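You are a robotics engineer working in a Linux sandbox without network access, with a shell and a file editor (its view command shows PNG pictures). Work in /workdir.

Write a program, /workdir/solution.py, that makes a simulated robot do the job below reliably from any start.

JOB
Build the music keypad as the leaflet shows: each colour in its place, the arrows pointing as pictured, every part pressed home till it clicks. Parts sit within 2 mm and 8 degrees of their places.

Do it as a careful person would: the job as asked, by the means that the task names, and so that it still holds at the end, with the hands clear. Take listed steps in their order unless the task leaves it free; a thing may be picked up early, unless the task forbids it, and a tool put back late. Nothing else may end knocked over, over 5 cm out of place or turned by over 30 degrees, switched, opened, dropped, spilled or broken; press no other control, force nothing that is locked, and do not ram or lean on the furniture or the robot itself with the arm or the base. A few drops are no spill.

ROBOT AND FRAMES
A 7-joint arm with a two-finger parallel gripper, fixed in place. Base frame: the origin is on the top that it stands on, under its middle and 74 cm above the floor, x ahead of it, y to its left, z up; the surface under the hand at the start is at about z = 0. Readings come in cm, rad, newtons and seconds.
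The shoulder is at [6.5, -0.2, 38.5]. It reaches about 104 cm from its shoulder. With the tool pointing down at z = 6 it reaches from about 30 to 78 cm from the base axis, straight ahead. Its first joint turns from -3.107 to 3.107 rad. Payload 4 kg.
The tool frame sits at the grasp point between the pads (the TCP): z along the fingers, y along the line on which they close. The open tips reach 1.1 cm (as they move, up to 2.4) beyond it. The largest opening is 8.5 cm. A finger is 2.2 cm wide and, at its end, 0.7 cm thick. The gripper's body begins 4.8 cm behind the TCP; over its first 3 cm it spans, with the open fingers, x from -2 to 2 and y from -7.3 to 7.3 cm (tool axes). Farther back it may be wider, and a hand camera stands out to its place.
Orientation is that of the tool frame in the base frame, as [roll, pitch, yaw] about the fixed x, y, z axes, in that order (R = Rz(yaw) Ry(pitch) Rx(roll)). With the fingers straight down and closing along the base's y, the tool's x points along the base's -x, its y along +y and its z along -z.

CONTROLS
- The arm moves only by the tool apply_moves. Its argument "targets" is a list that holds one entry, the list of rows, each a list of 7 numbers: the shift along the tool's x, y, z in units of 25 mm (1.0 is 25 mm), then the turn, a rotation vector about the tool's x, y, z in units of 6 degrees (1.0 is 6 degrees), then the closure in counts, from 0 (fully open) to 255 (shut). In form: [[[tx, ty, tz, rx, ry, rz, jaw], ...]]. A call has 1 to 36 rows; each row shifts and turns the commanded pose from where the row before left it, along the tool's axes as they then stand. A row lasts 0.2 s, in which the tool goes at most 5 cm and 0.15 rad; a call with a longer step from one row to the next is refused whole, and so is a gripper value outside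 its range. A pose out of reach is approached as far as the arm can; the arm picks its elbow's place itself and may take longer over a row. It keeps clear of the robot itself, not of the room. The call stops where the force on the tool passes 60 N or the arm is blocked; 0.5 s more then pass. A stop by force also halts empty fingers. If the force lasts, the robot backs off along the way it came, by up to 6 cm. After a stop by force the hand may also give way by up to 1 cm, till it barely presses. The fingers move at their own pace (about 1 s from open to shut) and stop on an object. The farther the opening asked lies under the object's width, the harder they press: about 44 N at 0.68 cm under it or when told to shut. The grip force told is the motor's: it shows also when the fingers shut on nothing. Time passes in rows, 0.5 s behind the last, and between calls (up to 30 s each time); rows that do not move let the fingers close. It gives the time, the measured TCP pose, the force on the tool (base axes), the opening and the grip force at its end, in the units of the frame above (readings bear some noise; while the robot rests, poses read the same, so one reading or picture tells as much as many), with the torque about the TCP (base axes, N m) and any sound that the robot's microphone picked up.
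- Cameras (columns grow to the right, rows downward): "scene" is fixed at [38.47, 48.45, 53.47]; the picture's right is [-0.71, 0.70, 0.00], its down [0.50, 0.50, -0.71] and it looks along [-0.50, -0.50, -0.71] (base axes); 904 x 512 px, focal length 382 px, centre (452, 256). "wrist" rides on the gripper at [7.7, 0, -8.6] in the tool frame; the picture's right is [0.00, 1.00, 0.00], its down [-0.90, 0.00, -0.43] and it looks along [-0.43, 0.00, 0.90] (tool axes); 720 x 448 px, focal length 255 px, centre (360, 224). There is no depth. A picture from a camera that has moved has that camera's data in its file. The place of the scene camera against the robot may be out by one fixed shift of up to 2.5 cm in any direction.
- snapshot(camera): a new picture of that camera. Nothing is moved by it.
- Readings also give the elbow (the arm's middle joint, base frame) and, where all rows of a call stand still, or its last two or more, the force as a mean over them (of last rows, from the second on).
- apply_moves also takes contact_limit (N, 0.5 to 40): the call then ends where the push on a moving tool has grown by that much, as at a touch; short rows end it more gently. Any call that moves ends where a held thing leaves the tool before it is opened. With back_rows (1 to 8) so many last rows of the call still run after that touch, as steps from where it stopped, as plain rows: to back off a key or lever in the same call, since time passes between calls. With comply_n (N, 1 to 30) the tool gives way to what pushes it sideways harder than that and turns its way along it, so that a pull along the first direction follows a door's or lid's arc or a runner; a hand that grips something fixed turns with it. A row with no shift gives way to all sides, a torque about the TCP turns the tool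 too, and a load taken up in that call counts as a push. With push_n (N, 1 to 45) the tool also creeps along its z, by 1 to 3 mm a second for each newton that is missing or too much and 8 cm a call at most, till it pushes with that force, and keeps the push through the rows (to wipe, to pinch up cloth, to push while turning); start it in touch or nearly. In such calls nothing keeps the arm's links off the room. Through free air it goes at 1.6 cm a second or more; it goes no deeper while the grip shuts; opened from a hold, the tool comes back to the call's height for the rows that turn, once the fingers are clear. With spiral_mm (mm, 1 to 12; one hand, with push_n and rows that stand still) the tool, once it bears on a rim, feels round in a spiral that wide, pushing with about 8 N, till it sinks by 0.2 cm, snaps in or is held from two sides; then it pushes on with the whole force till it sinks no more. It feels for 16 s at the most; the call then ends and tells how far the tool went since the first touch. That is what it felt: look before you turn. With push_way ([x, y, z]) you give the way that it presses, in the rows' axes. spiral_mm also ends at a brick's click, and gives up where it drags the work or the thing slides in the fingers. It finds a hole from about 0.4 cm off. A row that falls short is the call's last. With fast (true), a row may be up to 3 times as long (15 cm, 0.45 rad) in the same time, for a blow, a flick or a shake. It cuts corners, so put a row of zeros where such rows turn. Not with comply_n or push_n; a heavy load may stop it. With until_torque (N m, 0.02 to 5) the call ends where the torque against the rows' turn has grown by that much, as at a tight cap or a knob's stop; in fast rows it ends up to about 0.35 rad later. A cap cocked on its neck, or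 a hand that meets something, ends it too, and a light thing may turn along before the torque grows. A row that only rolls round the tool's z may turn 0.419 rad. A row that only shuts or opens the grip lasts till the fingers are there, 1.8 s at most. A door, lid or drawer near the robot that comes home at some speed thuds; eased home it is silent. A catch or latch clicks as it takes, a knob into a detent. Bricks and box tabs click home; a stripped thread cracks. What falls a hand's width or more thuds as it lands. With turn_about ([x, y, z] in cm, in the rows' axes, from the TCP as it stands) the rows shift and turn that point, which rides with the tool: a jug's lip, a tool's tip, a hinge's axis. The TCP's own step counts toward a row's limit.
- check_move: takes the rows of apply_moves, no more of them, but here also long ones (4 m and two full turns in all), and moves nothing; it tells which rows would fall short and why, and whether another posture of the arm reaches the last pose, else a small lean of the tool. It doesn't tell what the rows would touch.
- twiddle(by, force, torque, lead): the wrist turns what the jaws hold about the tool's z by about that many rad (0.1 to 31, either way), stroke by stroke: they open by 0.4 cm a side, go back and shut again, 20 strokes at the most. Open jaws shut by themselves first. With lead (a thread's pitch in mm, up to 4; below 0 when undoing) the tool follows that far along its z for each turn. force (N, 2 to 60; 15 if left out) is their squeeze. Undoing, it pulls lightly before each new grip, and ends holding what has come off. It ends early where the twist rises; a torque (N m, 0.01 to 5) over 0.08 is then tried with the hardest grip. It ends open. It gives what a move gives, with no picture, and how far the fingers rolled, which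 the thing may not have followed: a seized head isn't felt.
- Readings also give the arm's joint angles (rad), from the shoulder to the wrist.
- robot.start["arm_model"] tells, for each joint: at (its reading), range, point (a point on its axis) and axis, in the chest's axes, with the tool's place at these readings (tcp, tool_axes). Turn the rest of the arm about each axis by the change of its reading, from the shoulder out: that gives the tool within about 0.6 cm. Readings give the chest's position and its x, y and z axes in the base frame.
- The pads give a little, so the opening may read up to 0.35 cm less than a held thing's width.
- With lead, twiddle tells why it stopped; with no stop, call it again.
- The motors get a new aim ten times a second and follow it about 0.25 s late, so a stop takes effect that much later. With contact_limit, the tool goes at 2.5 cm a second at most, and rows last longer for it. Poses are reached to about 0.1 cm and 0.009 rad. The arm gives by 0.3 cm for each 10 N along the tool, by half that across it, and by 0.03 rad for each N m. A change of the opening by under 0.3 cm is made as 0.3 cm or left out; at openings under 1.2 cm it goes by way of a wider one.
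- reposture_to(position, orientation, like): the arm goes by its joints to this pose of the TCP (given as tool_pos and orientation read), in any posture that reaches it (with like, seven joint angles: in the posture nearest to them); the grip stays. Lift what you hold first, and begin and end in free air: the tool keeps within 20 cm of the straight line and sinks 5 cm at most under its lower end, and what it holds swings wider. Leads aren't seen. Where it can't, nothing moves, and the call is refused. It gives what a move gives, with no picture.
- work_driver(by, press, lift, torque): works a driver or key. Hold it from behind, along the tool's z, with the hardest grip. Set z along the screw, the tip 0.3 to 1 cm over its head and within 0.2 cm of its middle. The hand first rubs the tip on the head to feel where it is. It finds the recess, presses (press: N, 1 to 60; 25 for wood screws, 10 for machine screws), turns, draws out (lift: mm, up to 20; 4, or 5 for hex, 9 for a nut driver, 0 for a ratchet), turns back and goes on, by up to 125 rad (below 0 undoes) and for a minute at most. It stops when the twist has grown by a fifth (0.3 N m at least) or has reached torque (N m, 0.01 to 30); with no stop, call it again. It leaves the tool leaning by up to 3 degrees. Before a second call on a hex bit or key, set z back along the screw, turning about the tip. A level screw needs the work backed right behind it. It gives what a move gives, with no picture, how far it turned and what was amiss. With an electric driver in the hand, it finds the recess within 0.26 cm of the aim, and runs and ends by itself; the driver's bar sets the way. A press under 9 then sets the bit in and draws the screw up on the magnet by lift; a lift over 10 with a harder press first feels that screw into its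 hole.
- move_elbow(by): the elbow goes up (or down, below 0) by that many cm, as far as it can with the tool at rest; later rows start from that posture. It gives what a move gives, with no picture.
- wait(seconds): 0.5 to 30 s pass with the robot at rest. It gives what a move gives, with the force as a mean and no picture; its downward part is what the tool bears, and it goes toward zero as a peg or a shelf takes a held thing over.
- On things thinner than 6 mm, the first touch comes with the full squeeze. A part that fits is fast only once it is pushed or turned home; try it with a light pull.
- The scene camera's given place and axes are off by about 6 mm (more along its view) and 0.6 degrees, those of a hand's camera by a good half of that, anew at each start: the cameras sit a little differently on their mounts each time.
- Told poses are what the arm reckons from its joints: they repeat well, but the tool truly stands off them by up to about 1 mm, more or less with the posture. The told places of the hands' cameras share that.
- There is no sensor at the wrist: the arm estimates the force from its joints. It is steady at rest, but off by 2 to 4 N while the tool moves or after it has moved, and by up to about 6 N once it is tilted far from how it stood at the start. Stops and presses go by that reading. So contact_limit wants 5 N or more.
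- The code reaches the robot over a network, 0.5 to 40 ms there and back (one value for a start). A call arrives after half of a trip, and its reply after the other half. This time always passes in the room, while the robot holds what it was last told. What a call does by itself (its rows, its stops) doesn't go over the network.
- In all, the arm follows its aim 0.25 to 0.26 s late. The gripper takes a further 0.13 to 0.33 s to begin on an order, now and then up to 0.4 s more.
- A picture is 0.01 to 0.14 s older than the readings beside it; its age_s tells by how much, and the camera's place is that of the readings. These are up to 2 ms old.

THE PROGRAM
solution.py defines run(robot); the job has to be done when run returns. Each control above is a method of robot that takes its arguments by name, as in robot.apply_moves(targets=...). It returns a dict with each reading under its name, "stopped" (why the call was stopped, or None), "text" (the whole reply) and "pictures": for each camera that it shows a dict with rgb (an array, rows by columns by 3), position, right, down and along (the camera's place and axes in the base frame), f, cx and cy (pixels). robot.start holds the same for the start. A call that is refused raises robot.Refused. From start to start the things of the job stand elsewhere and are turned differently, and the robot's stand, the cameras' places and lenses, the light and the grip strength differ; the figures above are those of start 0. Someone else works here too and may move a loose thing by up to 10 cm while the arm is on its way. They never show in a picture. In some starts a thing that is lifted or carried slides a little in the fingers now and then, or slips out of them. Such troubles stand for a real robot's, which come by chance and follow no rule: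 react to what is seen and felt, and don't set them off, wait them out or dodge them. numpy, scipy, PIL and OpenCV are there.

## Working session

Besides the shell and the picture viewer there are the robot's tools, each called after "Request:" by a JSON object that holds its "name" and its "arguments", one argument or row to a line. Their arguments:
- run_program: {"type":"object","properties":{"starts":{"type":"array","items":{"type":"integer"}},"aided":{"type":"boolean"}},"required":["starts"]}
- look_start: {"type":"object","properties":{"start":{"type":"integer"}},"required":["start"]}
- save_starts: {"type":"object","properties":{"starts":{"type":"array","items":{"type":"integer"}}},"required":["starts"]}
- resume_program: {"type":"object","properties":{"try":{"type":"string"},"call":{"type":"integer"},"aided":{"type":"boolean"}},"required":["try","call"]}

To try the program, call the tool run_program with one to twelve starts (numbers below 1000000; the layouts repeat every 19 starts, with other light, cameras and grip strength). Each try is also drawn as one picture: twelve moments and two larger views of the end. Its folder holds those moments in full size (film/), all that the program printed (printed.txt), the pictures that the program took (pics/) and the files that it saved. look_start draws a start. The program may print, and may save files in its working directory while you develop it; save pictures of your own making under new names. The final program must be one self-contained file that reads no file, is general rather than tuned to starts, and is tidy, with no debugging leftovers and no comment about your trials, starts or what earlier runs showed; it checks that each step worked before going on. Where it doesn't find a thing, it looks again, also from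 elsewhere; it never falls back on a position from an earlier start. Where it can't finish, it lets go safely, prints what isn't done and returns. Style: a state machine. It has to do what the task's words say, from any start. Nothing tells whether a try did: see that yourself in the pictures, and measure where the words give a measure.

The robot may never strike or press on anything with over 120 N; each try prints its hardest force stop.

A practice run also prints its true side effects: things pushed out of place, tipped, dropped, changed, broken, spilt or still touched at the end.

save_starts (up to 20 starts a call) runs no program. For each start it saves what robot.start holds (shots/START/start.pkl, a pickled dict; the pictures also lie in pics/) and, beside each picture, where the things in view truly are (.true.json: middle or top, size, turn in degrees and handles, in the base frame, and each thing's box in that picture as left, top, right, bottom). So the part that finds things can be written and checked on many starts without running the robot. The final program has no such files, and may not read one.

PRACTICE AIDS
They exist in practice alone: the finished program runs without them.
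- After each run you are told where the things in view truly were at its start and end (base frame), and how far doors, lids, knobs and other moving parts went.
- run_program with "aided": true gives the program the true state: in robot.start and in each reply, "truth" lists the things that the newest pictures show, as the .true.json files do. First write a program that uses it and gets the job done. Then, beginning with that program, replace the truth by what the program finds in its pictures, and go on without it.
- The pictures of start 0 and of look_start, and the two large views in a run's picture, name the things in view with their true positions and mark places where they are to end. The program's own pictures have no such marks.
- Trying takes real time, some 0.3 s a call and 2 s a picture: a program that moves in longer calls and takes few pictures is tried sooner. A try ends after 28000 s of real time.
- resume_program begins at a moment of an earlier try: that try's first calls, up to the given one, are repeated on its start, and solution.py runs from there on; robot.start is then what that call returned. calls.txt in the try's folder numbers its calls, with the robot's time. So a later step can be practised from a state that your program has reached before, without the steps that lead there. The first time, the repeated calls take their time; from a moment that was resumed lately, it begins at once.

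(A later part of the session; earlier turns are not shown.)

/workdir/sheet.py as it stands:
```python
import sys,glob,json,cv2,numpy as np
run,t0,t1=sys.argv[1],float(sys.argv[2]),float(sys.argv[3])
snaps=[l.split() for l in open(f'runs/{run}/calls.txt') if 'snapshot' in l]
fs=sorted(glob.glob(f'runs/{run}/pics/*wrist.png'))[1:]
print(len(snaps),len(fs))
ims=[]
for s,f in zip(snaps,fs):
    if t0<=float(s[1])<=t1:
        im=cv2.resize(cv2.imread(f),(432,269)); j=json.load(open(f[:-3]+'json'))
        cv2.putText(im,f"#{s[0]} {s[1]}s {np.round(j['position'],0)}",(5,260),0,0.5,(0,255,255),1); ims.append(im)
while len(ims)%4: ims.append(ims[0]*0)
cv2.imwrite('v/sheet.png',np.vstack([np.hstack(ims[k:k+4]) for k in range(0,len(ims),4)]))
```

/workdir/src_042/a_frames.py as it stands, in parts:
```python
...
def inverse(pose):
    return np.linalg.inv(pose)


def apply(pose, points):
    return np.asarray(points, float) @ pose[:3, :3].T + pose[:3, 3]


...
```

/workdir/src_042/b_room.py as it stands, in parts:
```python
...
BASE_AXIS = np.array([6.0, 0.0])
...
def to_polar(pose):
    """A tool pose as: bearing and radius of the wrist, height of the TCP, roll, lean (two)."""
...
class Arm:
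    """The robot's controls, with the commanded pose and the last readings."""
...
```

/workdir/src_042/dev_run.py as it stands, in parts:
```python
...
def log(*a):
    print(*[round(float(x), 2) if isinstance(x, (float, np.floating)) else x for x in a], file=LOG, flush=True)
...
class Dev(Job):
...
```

View /workdir/v/sheet.png

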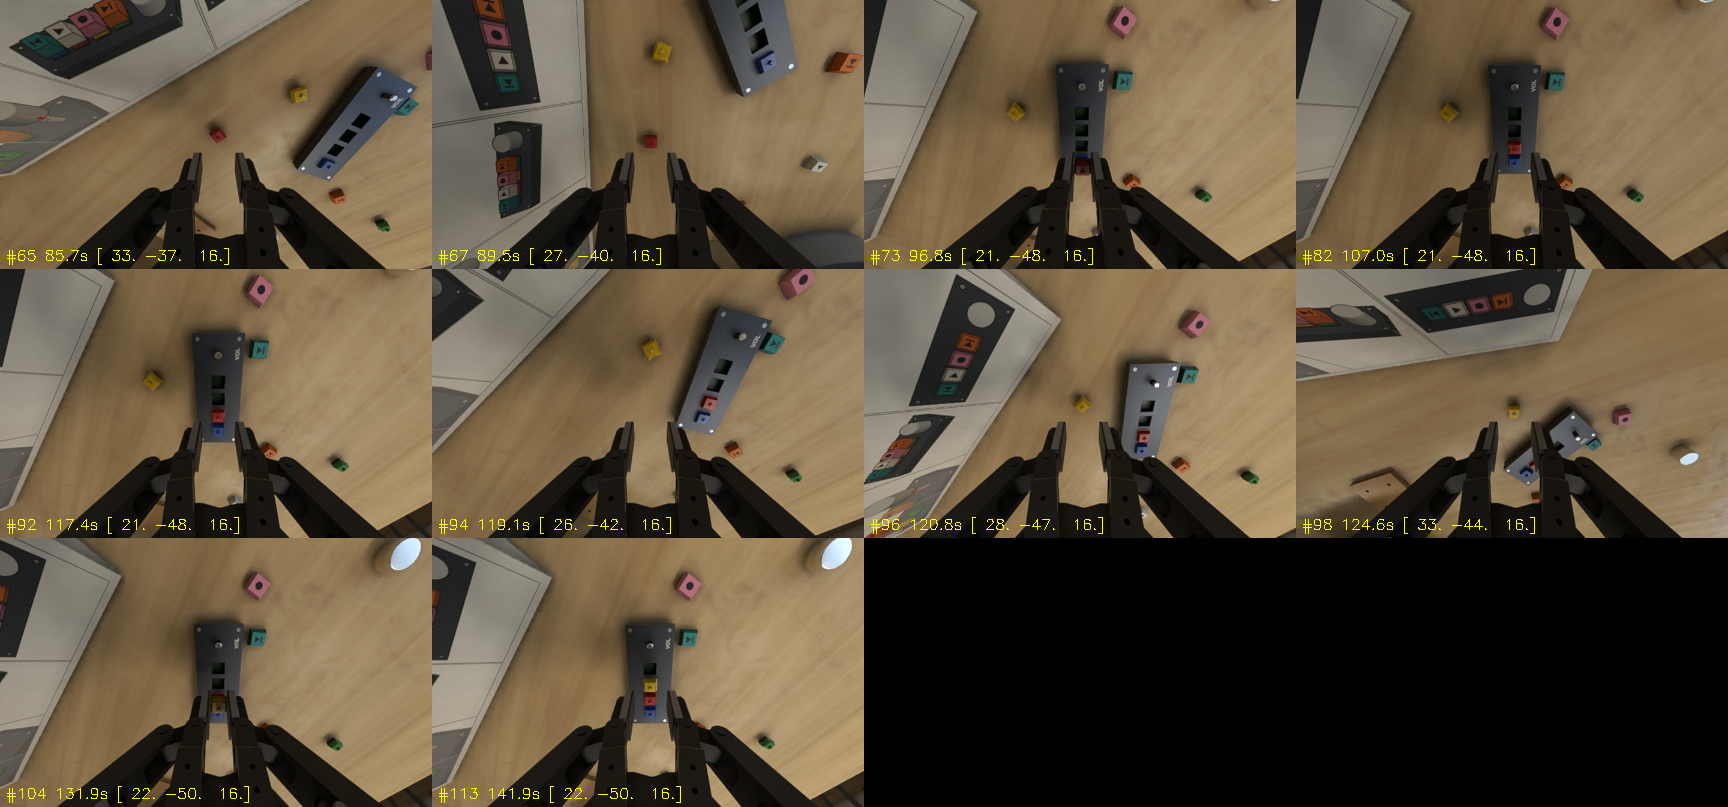

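```bash
cd /workdir && python3 sheet.py 043_start223 0 85
```

```text
134 134
```

View /workdir/v/sheet.png

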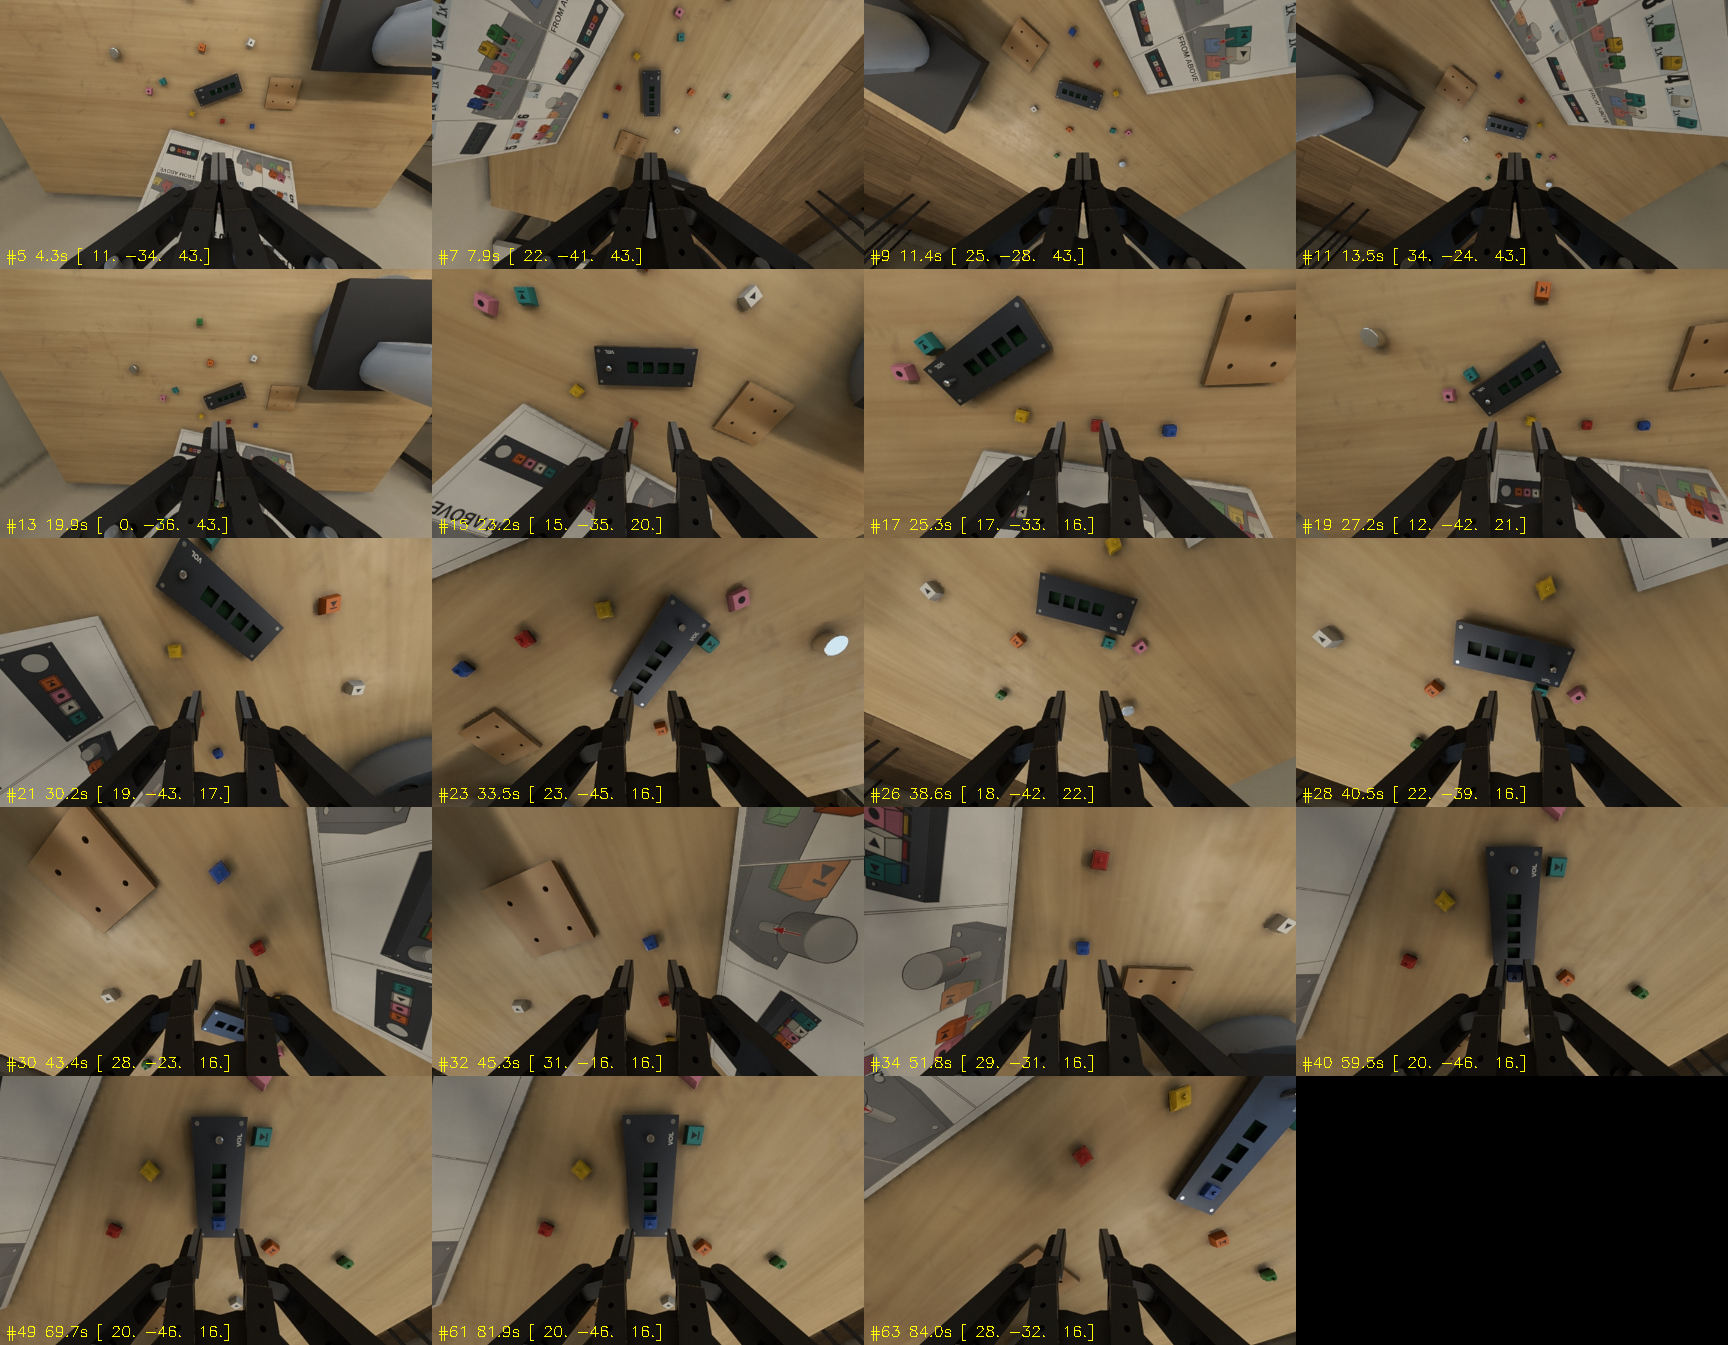

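```bash
cd /workdir && python3 sheet.py 043_start734561 425 525; awk '$2>420 && $2<525' runs/043_start734561/calls.txt | tr '\n' ';'; ./mk.sh src/dev_run.py
```

```text
89 89
276 421.0 s apply_moves;277 425.5 s apply_moves;278 425.6 s snapshot;279 426.6 s apply_moves;280 428.4 s apply_moves;281 429.4 s apply_moves;282 430.3 s apply_moves;283 431.2 s apply_moves;284 432.8 s apply_moves;285 433.9 s apply_moves;286 435.0 s apply_moves;287 435.0 s snapshot;288 438.1 s apply_moves;289 438.1 s snapshot;290 439.8 s apply_moves;291 439.9 s snapshot;292 447.4 s apply_moves;293 447.5 s snapshot;294 448.5 s apply_moves;295 450.1 s apply_moves;296 451.6 s apply_moves;297 453.2 s apply_moves;298 460.3 s apply_moves;299 462.8 s apply_moves;300 465.6 s apply_moves;301 468.6 s move_elbow;302 469.6 s apply_moves;303 472.1 s apply_moves;304 473.1 s apply_moves;305 474.6 s apply_moves;306 475.7 s apply_moves;307 478.1 s apply_moves;308 479.2 s move_elbow;309 479.3 s snapshot;310 482.1 s apply_moves;311 485.9 s reposture_to;312 489.3 s apply_moves;313 489.3 s snapshot;314 493.6 s apply_moves;315 495.2 s move_elbow;316 495.2 s snapshot;317 499.3 s apply_moves;318 499.3 s snapshot;319 505.6 s apply_moves;320 505.6 s snapshot;321 506.7 s apply_moves;322 508.2 s apply_moves;323 510.0 s apply_moves;324 511.3 s apply_moves;325 513.8 s apply_moves;326 513.8 s snapshot;327 514.9 s apply_moves;328 516.6 s apply_moves;329 517.6 s apply_moves;330 518.5 s apply_moves;331 519.5 s apply_moves;332 521.0 s apply_moves;333 521.9 s apply_moves;334 523.1 s apply_moves;335 523.1 s snapshot;
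```

View /workdir/v/sheet.png

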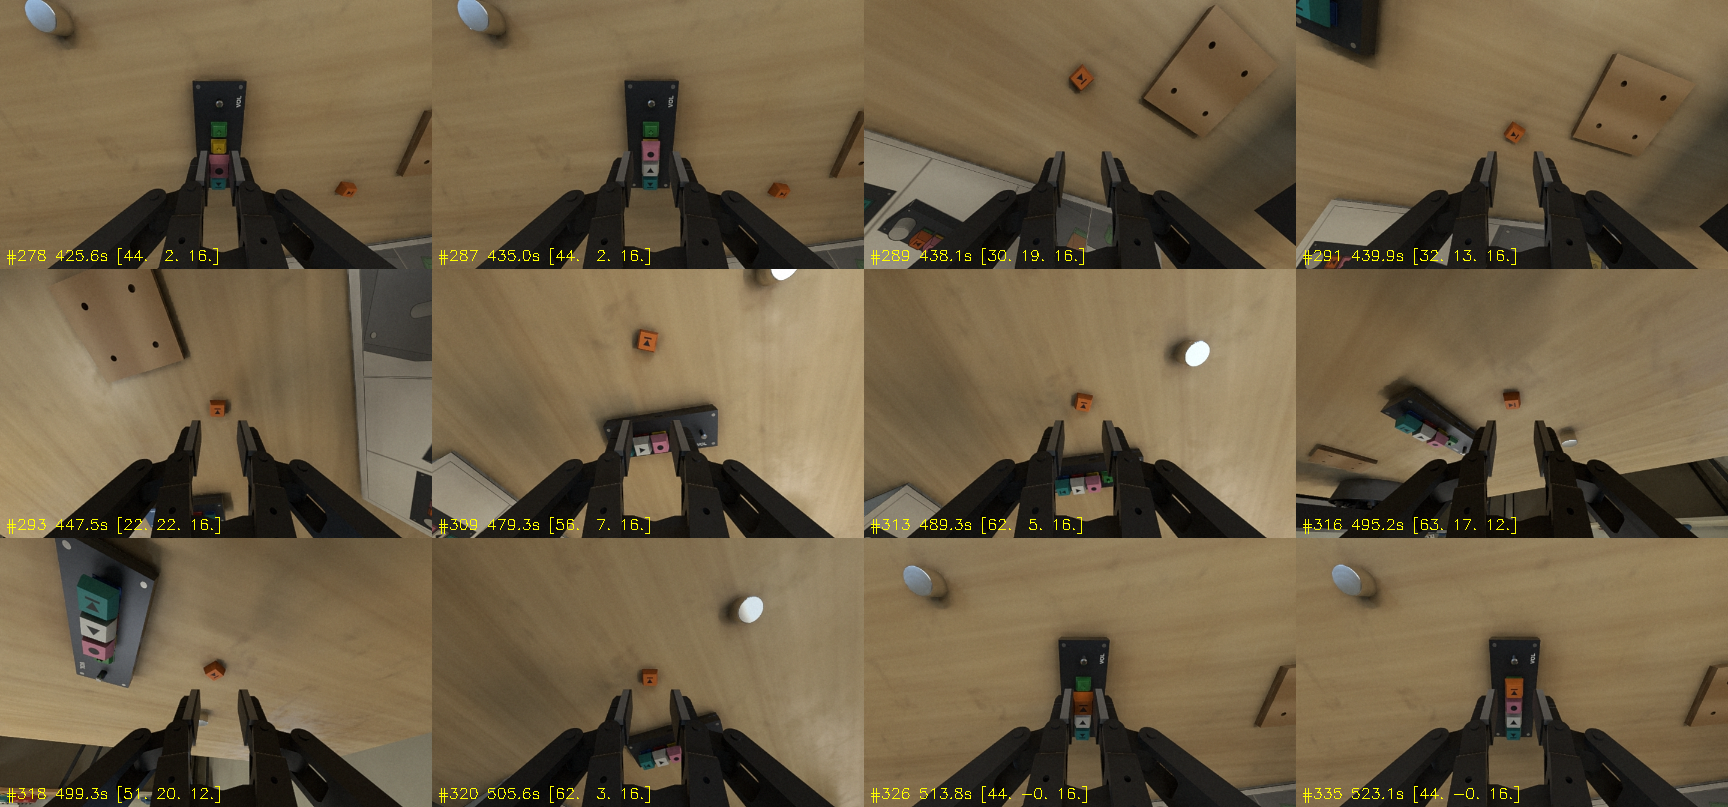

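Request:
{"name": "run_program", "arguments": {
  "starts": [734561,225],
  "aided": true
}}

```text
start 734561: the program ran to its end; ended at 413 s after 289 calls; force stops 0; side effects: none; picture: runs/044_start734561/film.png
truly, at the start (base frame, cm): keypad case middle [45.3, 9.5, 1.4], turned -101.0 degrees; blue key switch middle [55.1, 16.2, 0.9], turned 66.0 degrees; teal key cap middle [50.8, 24.3, 0.5], turned 26.0 degrees; white key cap middle [59.2, 23.5, 0.5], turned -156.0 degrees; yellow key switch middle [34.7, 11.6, 0.9], turned 84.0 degrees; pink key cap middle [49.4, 19.7, 0.5], turned -37.0 degrees; green key switch middle [24.8, -1.2, 0.9], turned -138.0 degrees; orange key cap middle [29.6, 20.0, 0.5], turned 161.0 degrees; volume knob middle [56.7, -3.4, 0.8], turned -173.0 degrees
truly, at the end (base frame, cm): keypad case middle [45.3, 9.6, 1.4], turned -101.0 degrees; teal key cap middle [46.0, 13.6, 2.9], turned -100.0 degrees; white key cap middle [45.7, 11.7, 2.9], turned -100.0 degrees; pink key cap middle [45.3, 9.8, 2.9], turned 170.0 degrees; orange key cap middle [45.0, 8.0, 2.9], turned -100.0 degrees; volume knob middle [44.5, 5.2, 2.5], turned 94.0 degrees; switch holder middle [19.1, 14.5, 0.4], turned -2.0 degrees; keypad leaflet middle [29.4, 44.0, 13.3], turned 6.0 degrees
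The keypad is built.
{'red switch set down': 1} calls 289 pics 71 t 412.8 cpu 31 maxf 24 MB 364

start 225: the program ran to its end; ended at 484 s after 349 calls; force stops 0; side effects: none; picture: runs/044_start225/film.png
truly, at the start (base frame, cm): keypad case middle [34.9, 14.6, 1.4], turned 51.0 degrees; blue key switch middle [2.0, 23.4, 0.9], turned 19.0 degrees; teal key cap middle [48.0, 13.4, 0.5], turned 74.0 degrees; red key switch middle [43.2, 28.5, 0.9], turned 31.0 degrees; white key cap middle [50.4, 25.4, 0.5], turned 139.0 degrees; yellow key switch middle [45.5, 23.6, 0.9], turned 0.0 degrees; pink key cap middle [59.0, 26.5, 0.5], turned 122.0 degrees; green key switch middle [22.2, 34.0, 0.9], turned -51.0 degrees; orange key cap middle [52.6, 19.5, 0.5], turned 39.0 degrees; volume knob middle [30.6, 24.2, 0.8], turned 128.0 degrees; switch holder middle [15.3, 22.7, 0.4], turned 3.0 degrees; keypad leaflet middle [21.4, 52.6, 13.3], turned 9.0 degrees
truly, at the end (base frame, cm): keypad case middle [34.9, 14.5, 1.4], turned 50.0 degrees; teal key cap middle [32.3, 11.4, 2.9], turned 50.0 degrees; white key cap middle [33.5, 12.8, 2.9], turned 50.0 degrees; pink key cap middle [34.7, 14.3, 2.9], turned 141.0 degrees; orange key cap middle [35.9, 15.8, 2.9], turned 50.0 degrees; volume knob middle [37.7, 17.9, 2.5], turned 133.0 degrees; switch holder middle [15.3, 22.7, 0.4], turned 3.0 degrees; keypad leaflet middle [21.4, 52.6, 13.3], turned 9.0 degrees
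grasp: the blue switch was not gripped well
The keypad is built.
{'blue switch set down': 3} calls 349 pics 88 t 483.8 cpu 53 maxf 24 MB 434
```

```bash
cd /workdir; cat > solution.py <<'EOF'
def run(robot):
    print(robot.start['text'])
EOF
grep -n "orange cap" -A1 runs/044_start734561/log.txt | head -30; head -60 runs/044_start225/log.txt; python3 sheet.py 043_start734561 50 260
```

```text
157:seek #245 orange cap t 346.1
158-  measure [29.93 19.47  0.9 ] 1.06 2 0.0
--
160:choose #249 orange cap t 350.9
161-  pick [ 0.72 30.72  2.7   2.09  0.   -0.  ] to [ 0.19 39.6   5.   -1.94  0.    0.  ] FIT 3.1
162:grasp #249 orange cap t 350.9
163-  w 1.6 held [-0.38  0.    2.76] sure 0.74
164:carry #255 orange cap t 364.1
165:insert #256 orange cap t 371.5
166-  inhand False [-0.01  0.01 -0.  ] 0.8 w 1.6 1.6 true [ 0.   -0.01 -0.04] 0
--
171:verify #264 orange cap t 379.6
172:  share orange cap True [0.76 1.   0.92] [ 0.01 -0.01  0.02] case [0.94 0.86] [45.25  9.62 -0.03]
173-seek #266 knob t 380.7
--
192:  share orange cap True [0.84 1.   0.94] [0.01 0.   0.01] case [0.95 0.87] [45.29  9.57 -0.04]
193-  share knob True [0.82 1.  ] [-0.02 -0.02 -0.01] case [0.95 0.87] [45.29  9.57 -0.04]
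survey #0 None t 0.0
  votes 30.71 5 [21. 52.  0.] 6.0 [157.8  124.67  85.13]
find_case #13 None t 20.4
calibrate #15 None t 24.3
  leaflet True [-0.97 -0.07  0.  ] 0.21
  mount [ 0.04 -0.02 -0.53] [0.   0.01 0.01 0.03 0.01 0.01] [34.93 14.58  0.  ]
seek #28 blue switch t 41.5
  measure [ 2.52 23.32  0.9 ] 0.96 2 0.0
  sure 0.96 [ 2.02 23.43 -0.01] tilt 0.0 [ 0.02  0.03 -0.01] ([2.0, 23.4, 0.9], 0)
choose #32 blue switch t 49.8
  pick [ 1.78 32.23  2.84  0.12 -0.03  0.26] to [ 0.86 55.6   2.85 -0.   -0.    0.26] MOVE 2.86
grasp #32 blue switch t 49.8
  TROUBLE the blue switch was not gripped well [0.82] ([0.0, 31.0, 0.7], 112)
recover #40 blue switch t 62.9
seek #40 blue switch t 62.9
  measure [ 2.04 23.42  0.9 ] 0 0 False
  measure [-0.13 31.13  0.9 ] 0.77 4 111.08
  sure 0.77 [ 0.7  30.54  1.03] tilt 111.08 [-0. -0.  0.] ([0.0, 31.0, 0.7], 112)
choose #57 blue switch t 95.3
  pick [ 1.78 32.11  2.63  0.79  0.   -0.  ] to [ 0.86 30.11  2.82 -0.   -0.   -0.6 ] MOVE 2.86
grasp #57 blue switch t 95.3
  w 1.55 held [-1.68  0.    1.6 ] sure 0.8
carry #63 blue switch t 109.3
set_down #64 blue switch t 113.5
     #66 [37.09, 36.03, 2.79] [-1.3, 0.2, -1.7] 1.55 touch
seek #69 blue switch t 120.3
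  measure [37.34 36.33  0.73] 0.97 4 75.9
  sure 0.97 [36.78 35.59  0.54] tilt 75.9 [ 0.05  0.05 -0.04] ([37.3, 36.2, 0.8], 76)
choose #77 blue switch t 135.2
  pick [ 0.86 64.08  2.85  0.   -0.    0.53] to [ 0.86 40.3   2.76  0.   -0.   -0.2 ] MOVE 2.86
grasp #77 blue switch t 135.2
  w 1.55 held [-0.03  0.    2.63] sure 0.87
carry #83 blue switch t 149.5
set_down #84 blue switch t 152.6
     #86 [36.43, 35.21, 2.66] [-1.3, 1.9, 0.0] 1.55 touch
seek #89 blue switch t 159.7
  measure [37.09 35.97  0.82] 0.93 4 34.0
  sure 0.93 [36.75 35.56  0.06] tilt 34.0 [0.08 0.04 0.01] ([37.0, 35.9, 0.8], 34)
choose #97 blue switch t 173.7
  pick [ 0.86 56.18  2.81 -0.    0.    0.27] to [ 0.86 36.39  2.86 -0.   -0.   -0.33] MOVE 2.86
grasp #97 blue switch t 173.7
  w 1.55 held [-0.32  0.    2.91] sure 0.8
carry #103 blue switch t 187.1
set_down #104 blue switch t 190.1
     #106 [36.35, 35.12, 2.86] [-2.0, 1.3, -0.6] 1.55 touch
seek #109 blue switch t 197.2
  measure [36.77 35.61  0.9 ] 0.91 4 0.0
  sure 0.91 [36.78 35.61 -0.01] tilt 0.0 [ 0.08  0.01 -0.01] ([36.7, 35.6, 0.9], 0)
choose #117 blue switch t 212.1
  pick [ 0.86 47.52  2.97  0.   -0.   -0.  ] to [ 0.42 29.1   3.88  0.46 -0.   -0.  ] FIT 2.86
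grasp #117 blue switch t 212.1
  w 1.55 held [-0.46  0.    2.91] sure 0.8
carry #123 blue switch t 224.8
insert #124 blue switch t 227.2
  inhand False [ 0. -0. -0.] 0.74 w 1.55 1.55 true [ 0.06 -0.01  0.05] 0
     #127 [32.57, 11.77, 4.11] [-1.3, 1.5, 0.5] 1.55 touch
     #128 [32.59, 11.78, 4.1] [-1.2, 2.0, 8.4] 1.55 
     #129 [32.59, 11.78, 4.09] [-2.1, 0.8, 19.8] 1.55 
   case [0.96 0.91] goal [32.62 11.77  3.81] -> verify
verify #132 blue switch t 235.6
89 89
```

Request:
{"name": "resume_program", "arguments": {
  "try": "043_start734561",
  "call": 297
}}

```text
start 734561: the program ran to its end; ended at 453 s after 0 calls; force stops 0; side effects: pad key orange is still touched; picture: runs/045_start734561/film.png
truly, at the start (base frame, cm): keypad case middle [45.3, 9.5, 1.4], turned -101.0 degrees; blue key switch middle [55.1, 16.2, 0.9], turned 66.0 degrees; teal key cap middle [50.8, 24.3, 0.5], turned 26.0 degrees; white key cap middle [59.2, 23.5, 0.5], turned -156.0 degrees; yellow key switch middle [34.7, 11.6, 0.9], turned 84.0 degrees; pink key cap middle [49.4, 19.7, 0.5], turned -37.0 degrees; green key switch middle [24.8, -1.2, 0.9], turned -138.0 degrees; orange key cap middle [29.6, 20.0, 0.5], turned 161.0 degrees; volume knob middle [56.7, -3.4, 0.8], turned -173.0 degrees
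truly, at the end (base frame, cm): keypad case middle [45.2, 9.5, 1.4], turned -100.0 degrees; blue key switch middle [45.9, 13.6, 1.8], turned 170.0 degrees; teal key cap middle [45.9, 13.6, 2.9], turned -100.0 degrees; pink key cap middle [45.3, 9.8, 2.9], turned 170.0 degrees; orange key cap middle [29.7, 20.0, 5.3], turned 162.0 degrees; volume knob middle [56.7, -3.4, 0.8], turned -173.0 degrees; switch holder middle [19.1, 14.5, 0.4], turned -2.0 degrees; keypad leaflet middle [29.4, 44.0, 13.3], turned 6.0 degrees
t: 453.2
tool_pos: [29.25, 20.2, 7.5]
orientation: [3.141, -0.002, 2.822]
contact_force: [0.2, 1.3, -1.6]
wrist_torque: [-0.17, -0.11, -0.01]
grip_width: 1.68
grip_force: 36.4
joint angles: [0.962, 0.75, 0.34, 2.332, 1.93, -0.25, 0.175]
elbow: [22.99, 23.42, 69.11]
joints allow a turn about the tool's z of: [3.491, -4.014]
chest position: [-0.01, -0.01, 38.49]
chest axes: [[1.0, 0.0, 0.0], [0.0, 1.0, 0.0], [0.0, 0.0, 1.0]]
```

Request:
{"name": "resume_program", "arguments": {
  "try": "043_start734561",
  "call": 298
}}

```text
start 734561: the program ran to its end; ended at 460 s after 0 calls; force stops 0; side effects: pad key orange is still touched; picture: runs/046_start734561/film.png
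truly, at the start (base frame, cm): keypad case middle [45.3, 9.5, 1.4], turned -101.0 degrees; blue key switch middle [55.1, 16.2, 0.9], turned 66.0 degrees; teal key cap middle [50.8, 24.3, 0.5], turned 26.0 degrees; white key cap middle [59.2, 23.5, 0.5], turned -156.0 degrees; yellow key switch middle [34.7, 11.6, 0.9], turned 84.0 degrees; pink key cap middle [49.4, 19.7, 0.5], turned -37.0 degrees; green key switch middle [24.8, -1.2, 0.9], turned -138.0 degrees; orange key cap middle [29.6, 20.0, 0.5], turned 161.0 degrees; volume knob middle [56.7, -3.4, 0.8], turned -173.0 degrees
truly, at the end (base frame, cm): keypad case middle [45.2, 9.5, 1.4], turned -100.0 degrees; teal key cap middle [45.9, 13.6, 2.9], turned -100.0 degrees; white key cap middle [45.6, 11.7, 2.9], turned -100.0 degrees; yellow key switch middle [45.3, 9.8, 1.8], turned -10.0 degrees; pink key cap middle [45.3, 9.8, 2.9], turned 170.0 degrees; green key switch middle [44.9, 8.0, 1.8], turned -10.0 degrees; orange key cap middle [42.2, 11.2, 5.3], turned -53.0 degrees; volume knob middle [56.7, -3.4, 0.8], turned -173.0 degrees; switch holder middle [19.1, 14.5, 0.4], turned -2.0 degrees; keypad leaflet middle [29.4, 44.0, 13.3], turned 6.0 degrees
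t: 460.3
tool_pos: [42.51, 10.77, 7.51]
orientation: [-3.14, 0.0, -0.922]
contact_force: [0.1, 1.3, -1.2]
wrist_torque: [-0.29, -0.21, 0.08]
grip_width: 1.68
grip_force: 36.4
joint angles: [1.108, 1.454, 1.504, 2.119, 1.635, -1.456, -3.06]
elbow: [25.69, 37.02, 42.81]
out of reach, approached as far as the arm can: row 29 (row 29: joint 7 at its end (1 is at the shoulder); short by 0.6 cm and 0.122 rad)
joints allow a turn about the tool's z of: [0.0, -6.109]
chest position: [-0.01, -0.01, 38.49]
chest axes: [[1.0, 0.0, 0.0], [0.0, 1.0, 0.0], [0.0, 0.0, 1.0]]
```

```bash
cd /workdir && cp solution_042.py solution.py
```

```text
(no output)
```

View /workdir/v/sheet.png

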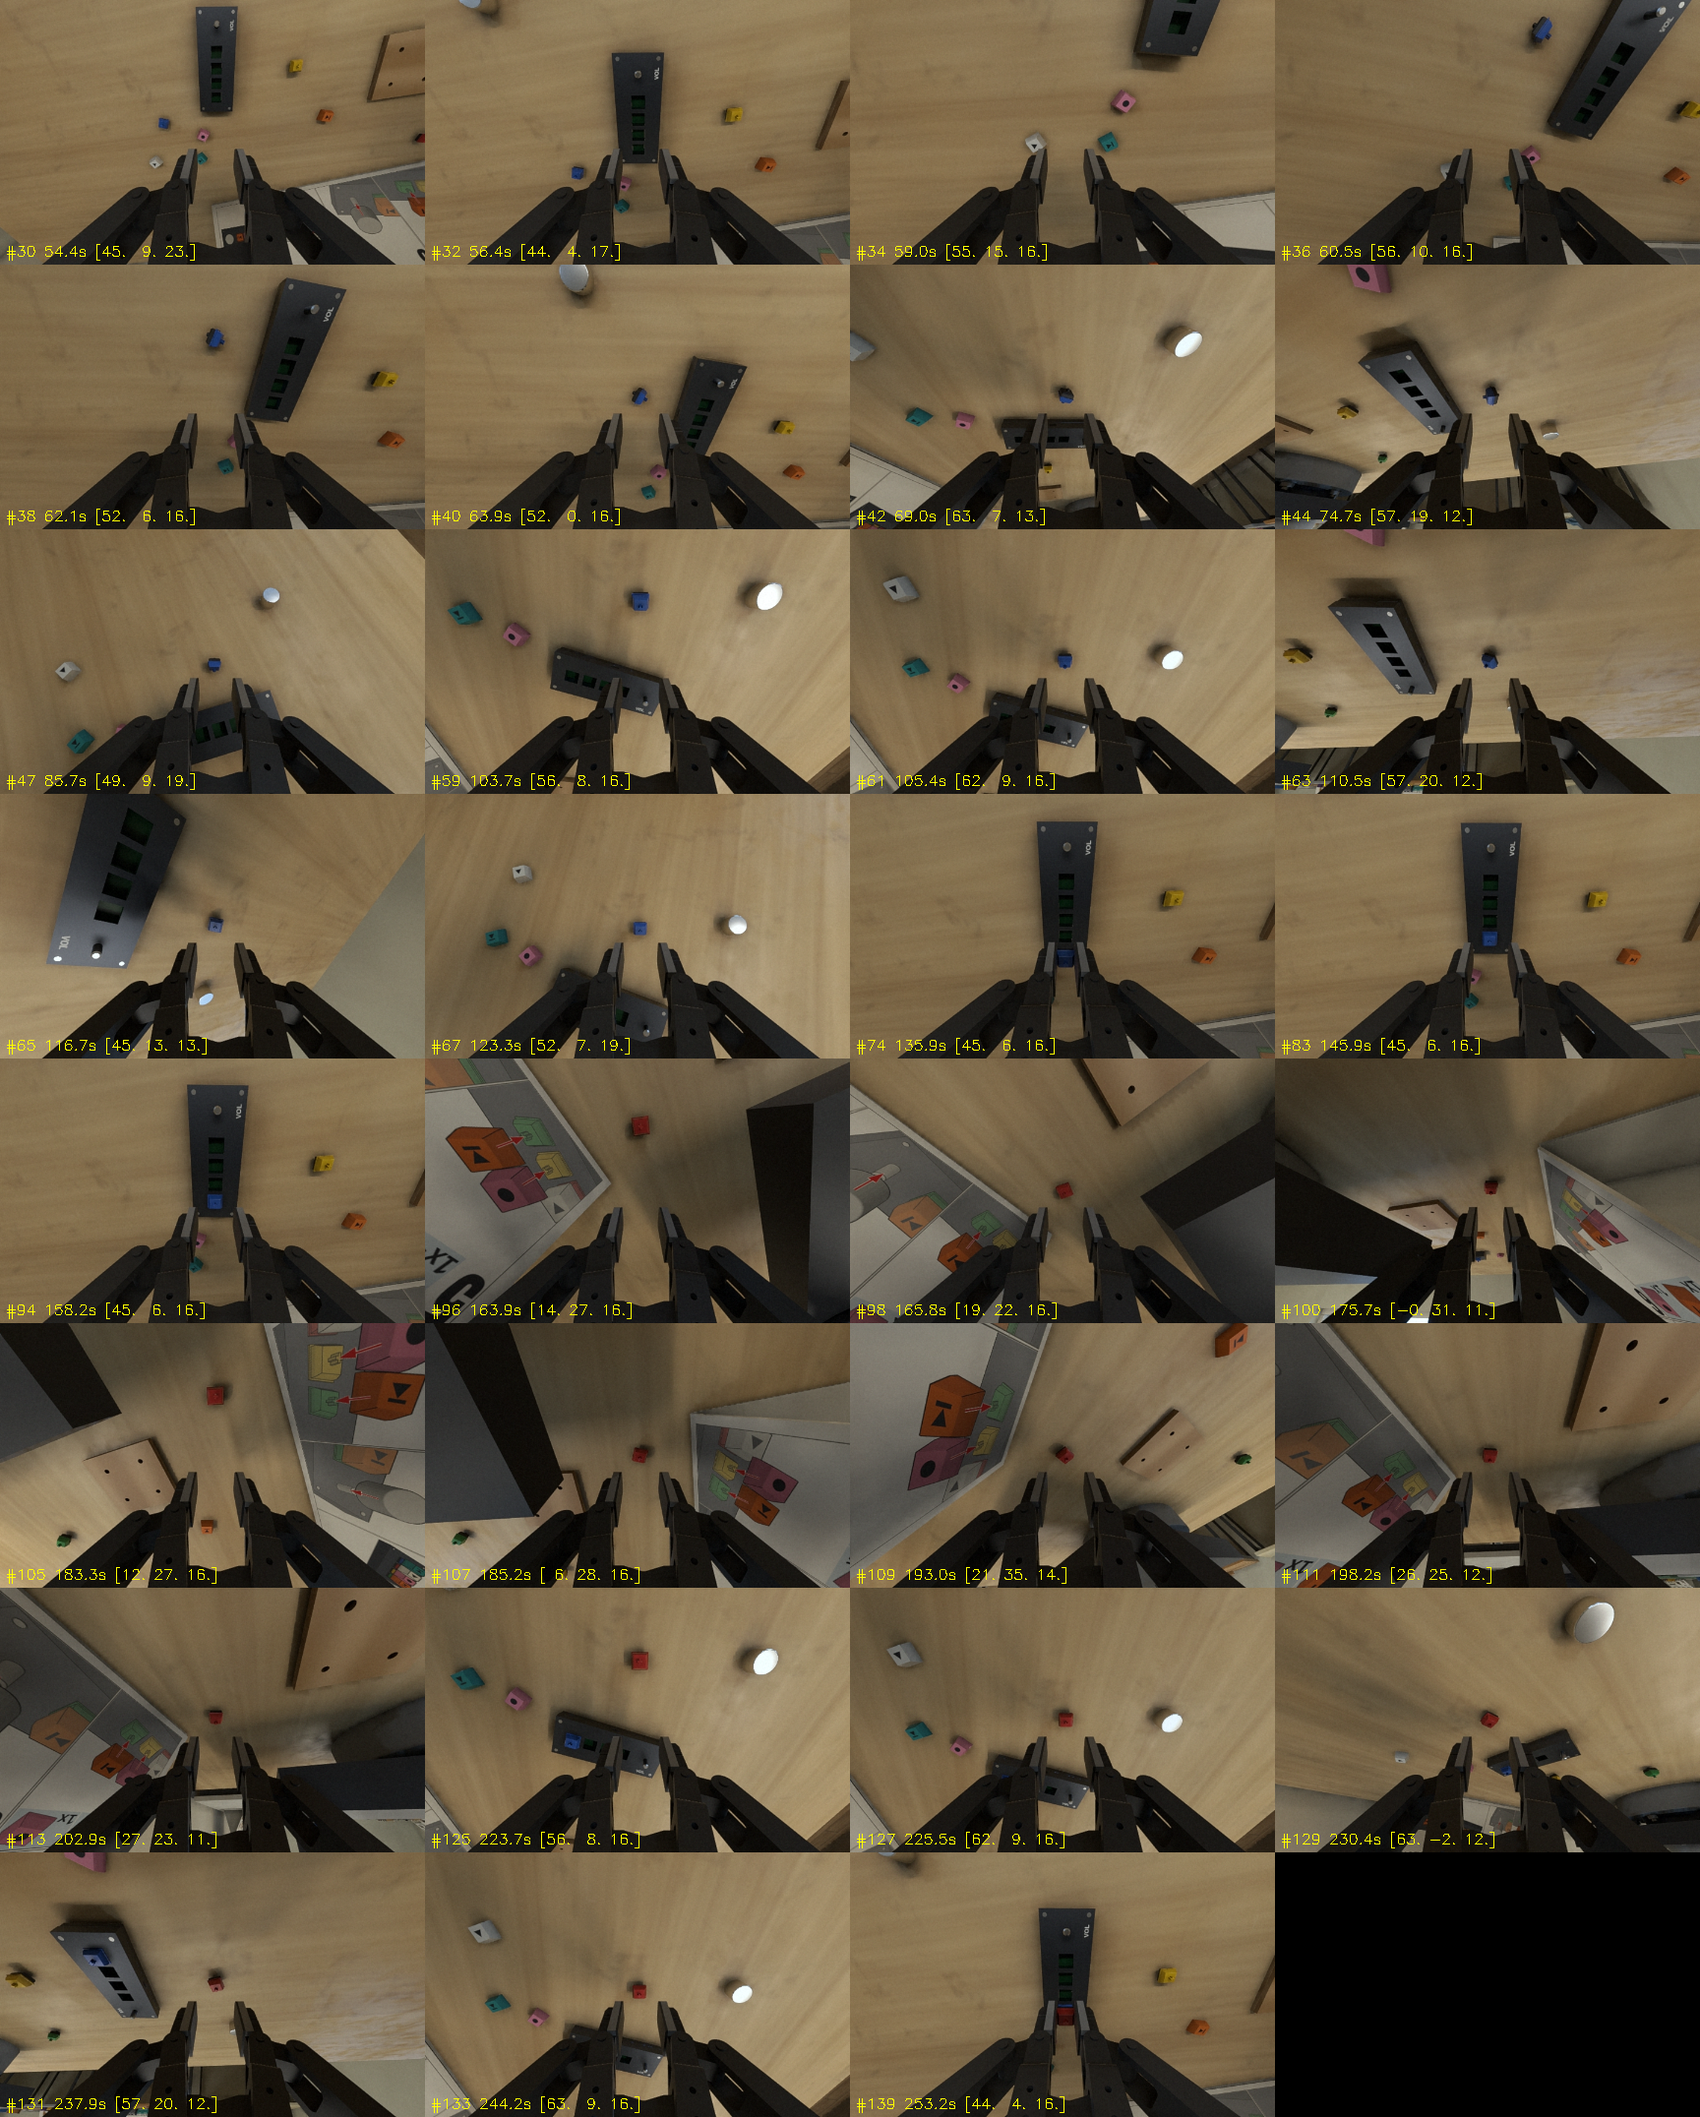

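```bash
cd /workdir && for d in runs/03[1-9]* runs/04[1-4]*; do n=$(grep -c reposture $d/calls.txt); m=$(grep -c move_elbow $d/calls.txt); long=$(awk '{if($4=="move_elbow" && $2-p>2.2) printf "%s(%.1f) ",$1,$2-p; p=$2}' $d/calls.txt); if [ $n -gt 1 ] || [ -n "$long" ]; then echo $d rep $n elbow $m long $long; fi; done; ls -d runs/03[1-9]* runs/04[1-4]* | wc -l; grep -h "out of reach" runs/03[1-9]*/log.txt runs/04*/log.txt | cut -c1-220
```

```text
runs/031_start140 rep 1 elbow 3 long 25(2.3) 42(2.5) 69(2.4)
runs/031_start141 rep 1 elbow 1 long 25(2.9)
runs/031_start145 rep 1 elbow 2 long 25(2.8) 115(11.5)
runs/031_start147 rep 1 elbow 1 long 25(2.4)
runs/031_start148 rep 2 elbow 4 long 190(2.9)
runs/031_start149 rep 2 elbow 1 long
runs/031_start150 rep 1 elbow 2 long 29(2.2)
runs/031_start151 rep 2 elbow 1 long
runs/032_start140 rep 1 elbow 2 long 25(2.2)
runs/032_start141 rep 1 elbow 1 long 25(2.7)
runs/032_start146 rep 2 elbow 3 long 237(2.6)
runs/032_start147 rep 2 elbow 4 long 25(2.6)
runs/032_start152 rep 2 elbow 3 long 187(2.3)
runs/032_start154 rep 1 elbow 4 long 175(2.6)
runs/032_start155 rep 2 elbow 2 long
runs/033_start157 rep 1 elbow 5 long 460(2.3)
runs/033_start158 rep 5 elbow 46 long 25(3.0) 62(2.2) 515(3.0) 670(2.4) 705(2.5) 781(2.3) 892(2.2) 953(2.2) 971(2.6) 1042(2.4) 1059(2.2) 1118(2.2) 1121(2.8) 1195(2.7)
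runs/033_start159 rep 3 elbow 3 long 368(4.7)
runs/033_start160 rep 2 elbow 9 long 317(2.6) 635(2.5) 719(3.5) 741(2.4)
runs/033_start161 rep 3 elbow 5 long 293(2.7)
runs/033_start162 rep 4 elbow 2 long
runs/034_start203 rep 1 elbow 4 long 224(3.6)
runs/034_start204 rep 1 elbow 2 long 25(2.8)
runs/034_start205 rep 1 elbow 4 long 202(2.7)
runs/034_start206 rep 1 elbow 5 long 25(2.4) 91(2.3) 100(4.0)
runs/034_start208 rep 1 elbow 4 long 25(2.5) 143(2.3)
runs/035_start161 rep 3 elbow 5 long 293(2.7)
runs/036_start158 rep 2 elbow 7 long 25(3.0) 62(2.2) 515(3.0) 640(3.6)
runs/037_start145 rep 1 elbow 14 long 25(2.6) 68(2.4) 174(2.5)
runs/037_start150 rep 1 elbow 3 long 386(2.6)
runs/037_start155 rep 5 elbow 13 long 96(3.6) 107(2.6) 118(3.7) 287(2.3) 512(2.3)
runs/037_start158 rep 5 elbow 8 long 25(2.8) 90(2.5) 262(2.6) 341(2.6) 422(3.2)
runs/037_start160 rep 1 elbow 5 long 534(4.1)
runs/037_start162 rep 2 elbow 6 long 77(2.6) 530(3.6)
runs/038_start158 rep 2 elbow 11 long 25(2.8) 283(2.7) 304(3.4) 387(2.8) 498(2.3) 519(2.8) 576(2.4)
runs/038_start161 rep 3 elbow 14 long 79(2.2) 279(2.7) 416(2.3) 883(2.6) 1047(4.0) 1198(3.1)
runs/038_start162 rep 2 elbow 4 long
runs/038_start163 rep 1 elbow 6 long 25(2.5) 441(3.6)
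runs/038_start164 rep 1 elbow 9 long 776(2.6)
runs/038_start169 rep 6 elbow 10 long 259(4.4) 478(4.1) 606(2.3) 809(3.3) 828(2.6)
runs/038_start170 rep 4 elbow 26 long 25(2.2) 90(4.3) 402(2.6) 663(2.8) 841(2.4)
runs/038_start174 rep 1 elbow 8 long 296(2.5) 399(2.2)
runs/038_start177 rep 1 elbow 6 long 109(2.4) 520(3.0)
runs/038_start181 rep 3 elbow 8 long 25(2.6) 64(2.3) 502(2.2) 768(2.8) 775(2.3)
runs/041_start165 rep 3 elbow 8 long 23(2.3) 330(2.7) 464(4.2) 471(2.6)
runs/041_start166 rep 3 elbow 8 long 25(2.4) 78(2.2) 326(3.0) 333(2.3) 497(2.4) 504(2.3)
runs/041_start167 rep 2 elbow 12 long 138(2.3) 266(2.7) 299(2.4) 367(2.3) 427(3.4) 501(2.3)
runs/041_start168 rep 3 elbow 7 long 599(3.3) 606(2.4)
runs/041_start170 rep 1 elbow 10 long 371(3.7) 378(2.3) 539(2.8)
runs/041_start171 rep 2 elbow 5 long 494(3.1)
runs/041_start172 rep 1 elbow 3 long 684(2.7)
runs/041_start174 rep 2 elbow 10 long 172(2.8) 224(2.8) 237(2.2) 504(2.5)
runs/042_start212 rep 2 elbow 1 long
runs/042_start213 rep 1 elbow 3 long 133(2.3)
runs/042_start214 rep 2 elbow 4 long
runs/042_start215 rep 1 elbow 3 long 202(2.9)
runs/042_start216 rep 2 elbow 1 long
runs/042_start217 rep 1 elbow 2 long 25(2.6)
runs/042_start220 rep 1 elbow 5 long 29(2.2) 184(2.3) 221(2.3)
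runs/042_start221 rep 2 elbow 2 long 25(2.5)
runs/043_start223 rep 1 elbow 5 long 25(2.2) 283(3.2)
runs/043_start224 rep 1 elbow 4 long 202(2.9)
runs/043_start734561 rep 2 elbow 6 long 46(3.0) 301(3.0)
93
     #627 [1.98, -16.35, 8.57] [-0.5, -1.8, -0.4] 3.08  out of reach, approached as far as the arm can: row 9 (row 9: the arm would meet the robot's body; short by 0.5 cm and 0.122 rad)
     #676 [10.55, -15.49, 11.22] [-1.8, -1.9, 0.1] 3.08  out of reach, approached as far as the arm can: row 16 (row 16: the arm would meet the robot's body; short by 3.2 cm and 0.0 rad)
     #679 [10.78, -15.74, 8.27] [-1.5, -0.7, -0.2] 3.08  out of reach, approached as far as the arm can: row 12 (row 12: the arm would meet the robot's body; short by 0.4 cm and 0.017 rad)
     #754 [1.84, -16.36, 8.38] [-0.8, -0.7, -0.2] 3.08  out of reach, approached as far as the arm can: row 9 (row 9: the arm would meet the robot's body; short by 0.5 cm and 0.122 rad)
     #851 [1.9, -16.4, 8.33] [-1.5, -1.5, -1.3] 3.08  out of reach, approached as far as the arm can: row 8 (row 8: the arm would meet the robot's body; short by 0.2 cm and 0.07 rad)
     #343 [58.17, 43.2, 7.44] [0.8, 0.7, -0.9] 1.68  out of reach, approached as far as the arm can: row 3 (row 3: joint 4 at its end (1 is at the shoulder); short by 0.4 cm and 0.122 rad)
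     #542 [54.08, 50.5, 7.37] [-0.3, -0.9, -2.7] 2.2  out of reach, approached as far as the arm can: row 2 (row 2: joint 4 at its end (1 is at the shoulder); short by 0.5 cm and 0.105 rad)
     #257 [35.33, -0.26, 7.42] [1.3, -0.9, -0.1] 1.55  out of reach, approached as far as the arm can: row 3 (row 3: joint 4 at its end (1 is at the shoulder); short by 0.4 cm and 0.122 rad)
```

```bash
cd /workdir && cat > src/dev_elbow.py <<'EOF'
_read = Arm.read; JOB = []; ELB = []
def rd(self, reply):
    old = getattr(self, 'reply', None); _read(self, reply)
    if not JOB or JOB[0].leaflet is None: return
    j = JOB[0]; p = to_polar(self.pose); e = np.array(reply['elbow']); a = (e[:2] - BASE_AXIS) @ (-np.sin(p[0]), np.cos(p[0]))
    y = apply(inverse(j.leaflet), e)[1]; ELB.append((abs(a), y))
    if abs(a) > 18: log('   ELBOW #%d aside' % j.robot.n, a, 'z', e[2], 'leaflet y', y, 'polar', p, 'q', np.array(reply['joint angles']), 'from', np.array(old['joint angles']))
Arm.read = rd
_init = Dev.__init__
def ini(self, robot): _init(self, robot); JOB.append(self)
Dev.__init__ = ini
_run = run
def run(robot):
    _run(robot); print('max aside, y', np.max(ELB, 0), 'base y', apply(inverse(JOB[0].leaflet), (6, 0, 0))[1])
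EOF
./mk.sh src/dev_run.py src/dev_elbow.py; python3 - <<'EOF'
import cv2,numpy as np
ims=[cv2.resize(cv2.imread(f'/workdir/runs/{r}/film.png')[620:980,:640],(640,360)) for r in ('042_start210','042_start216','043_start222','042_start213','043_start226','042_start218')]
cv2.imwrite('/workdir/v/a.png',np.vstack([np.hstack(ims[k:k+2]) for k in (0,2,4)]))
EOF
```

```text
(no output)
```

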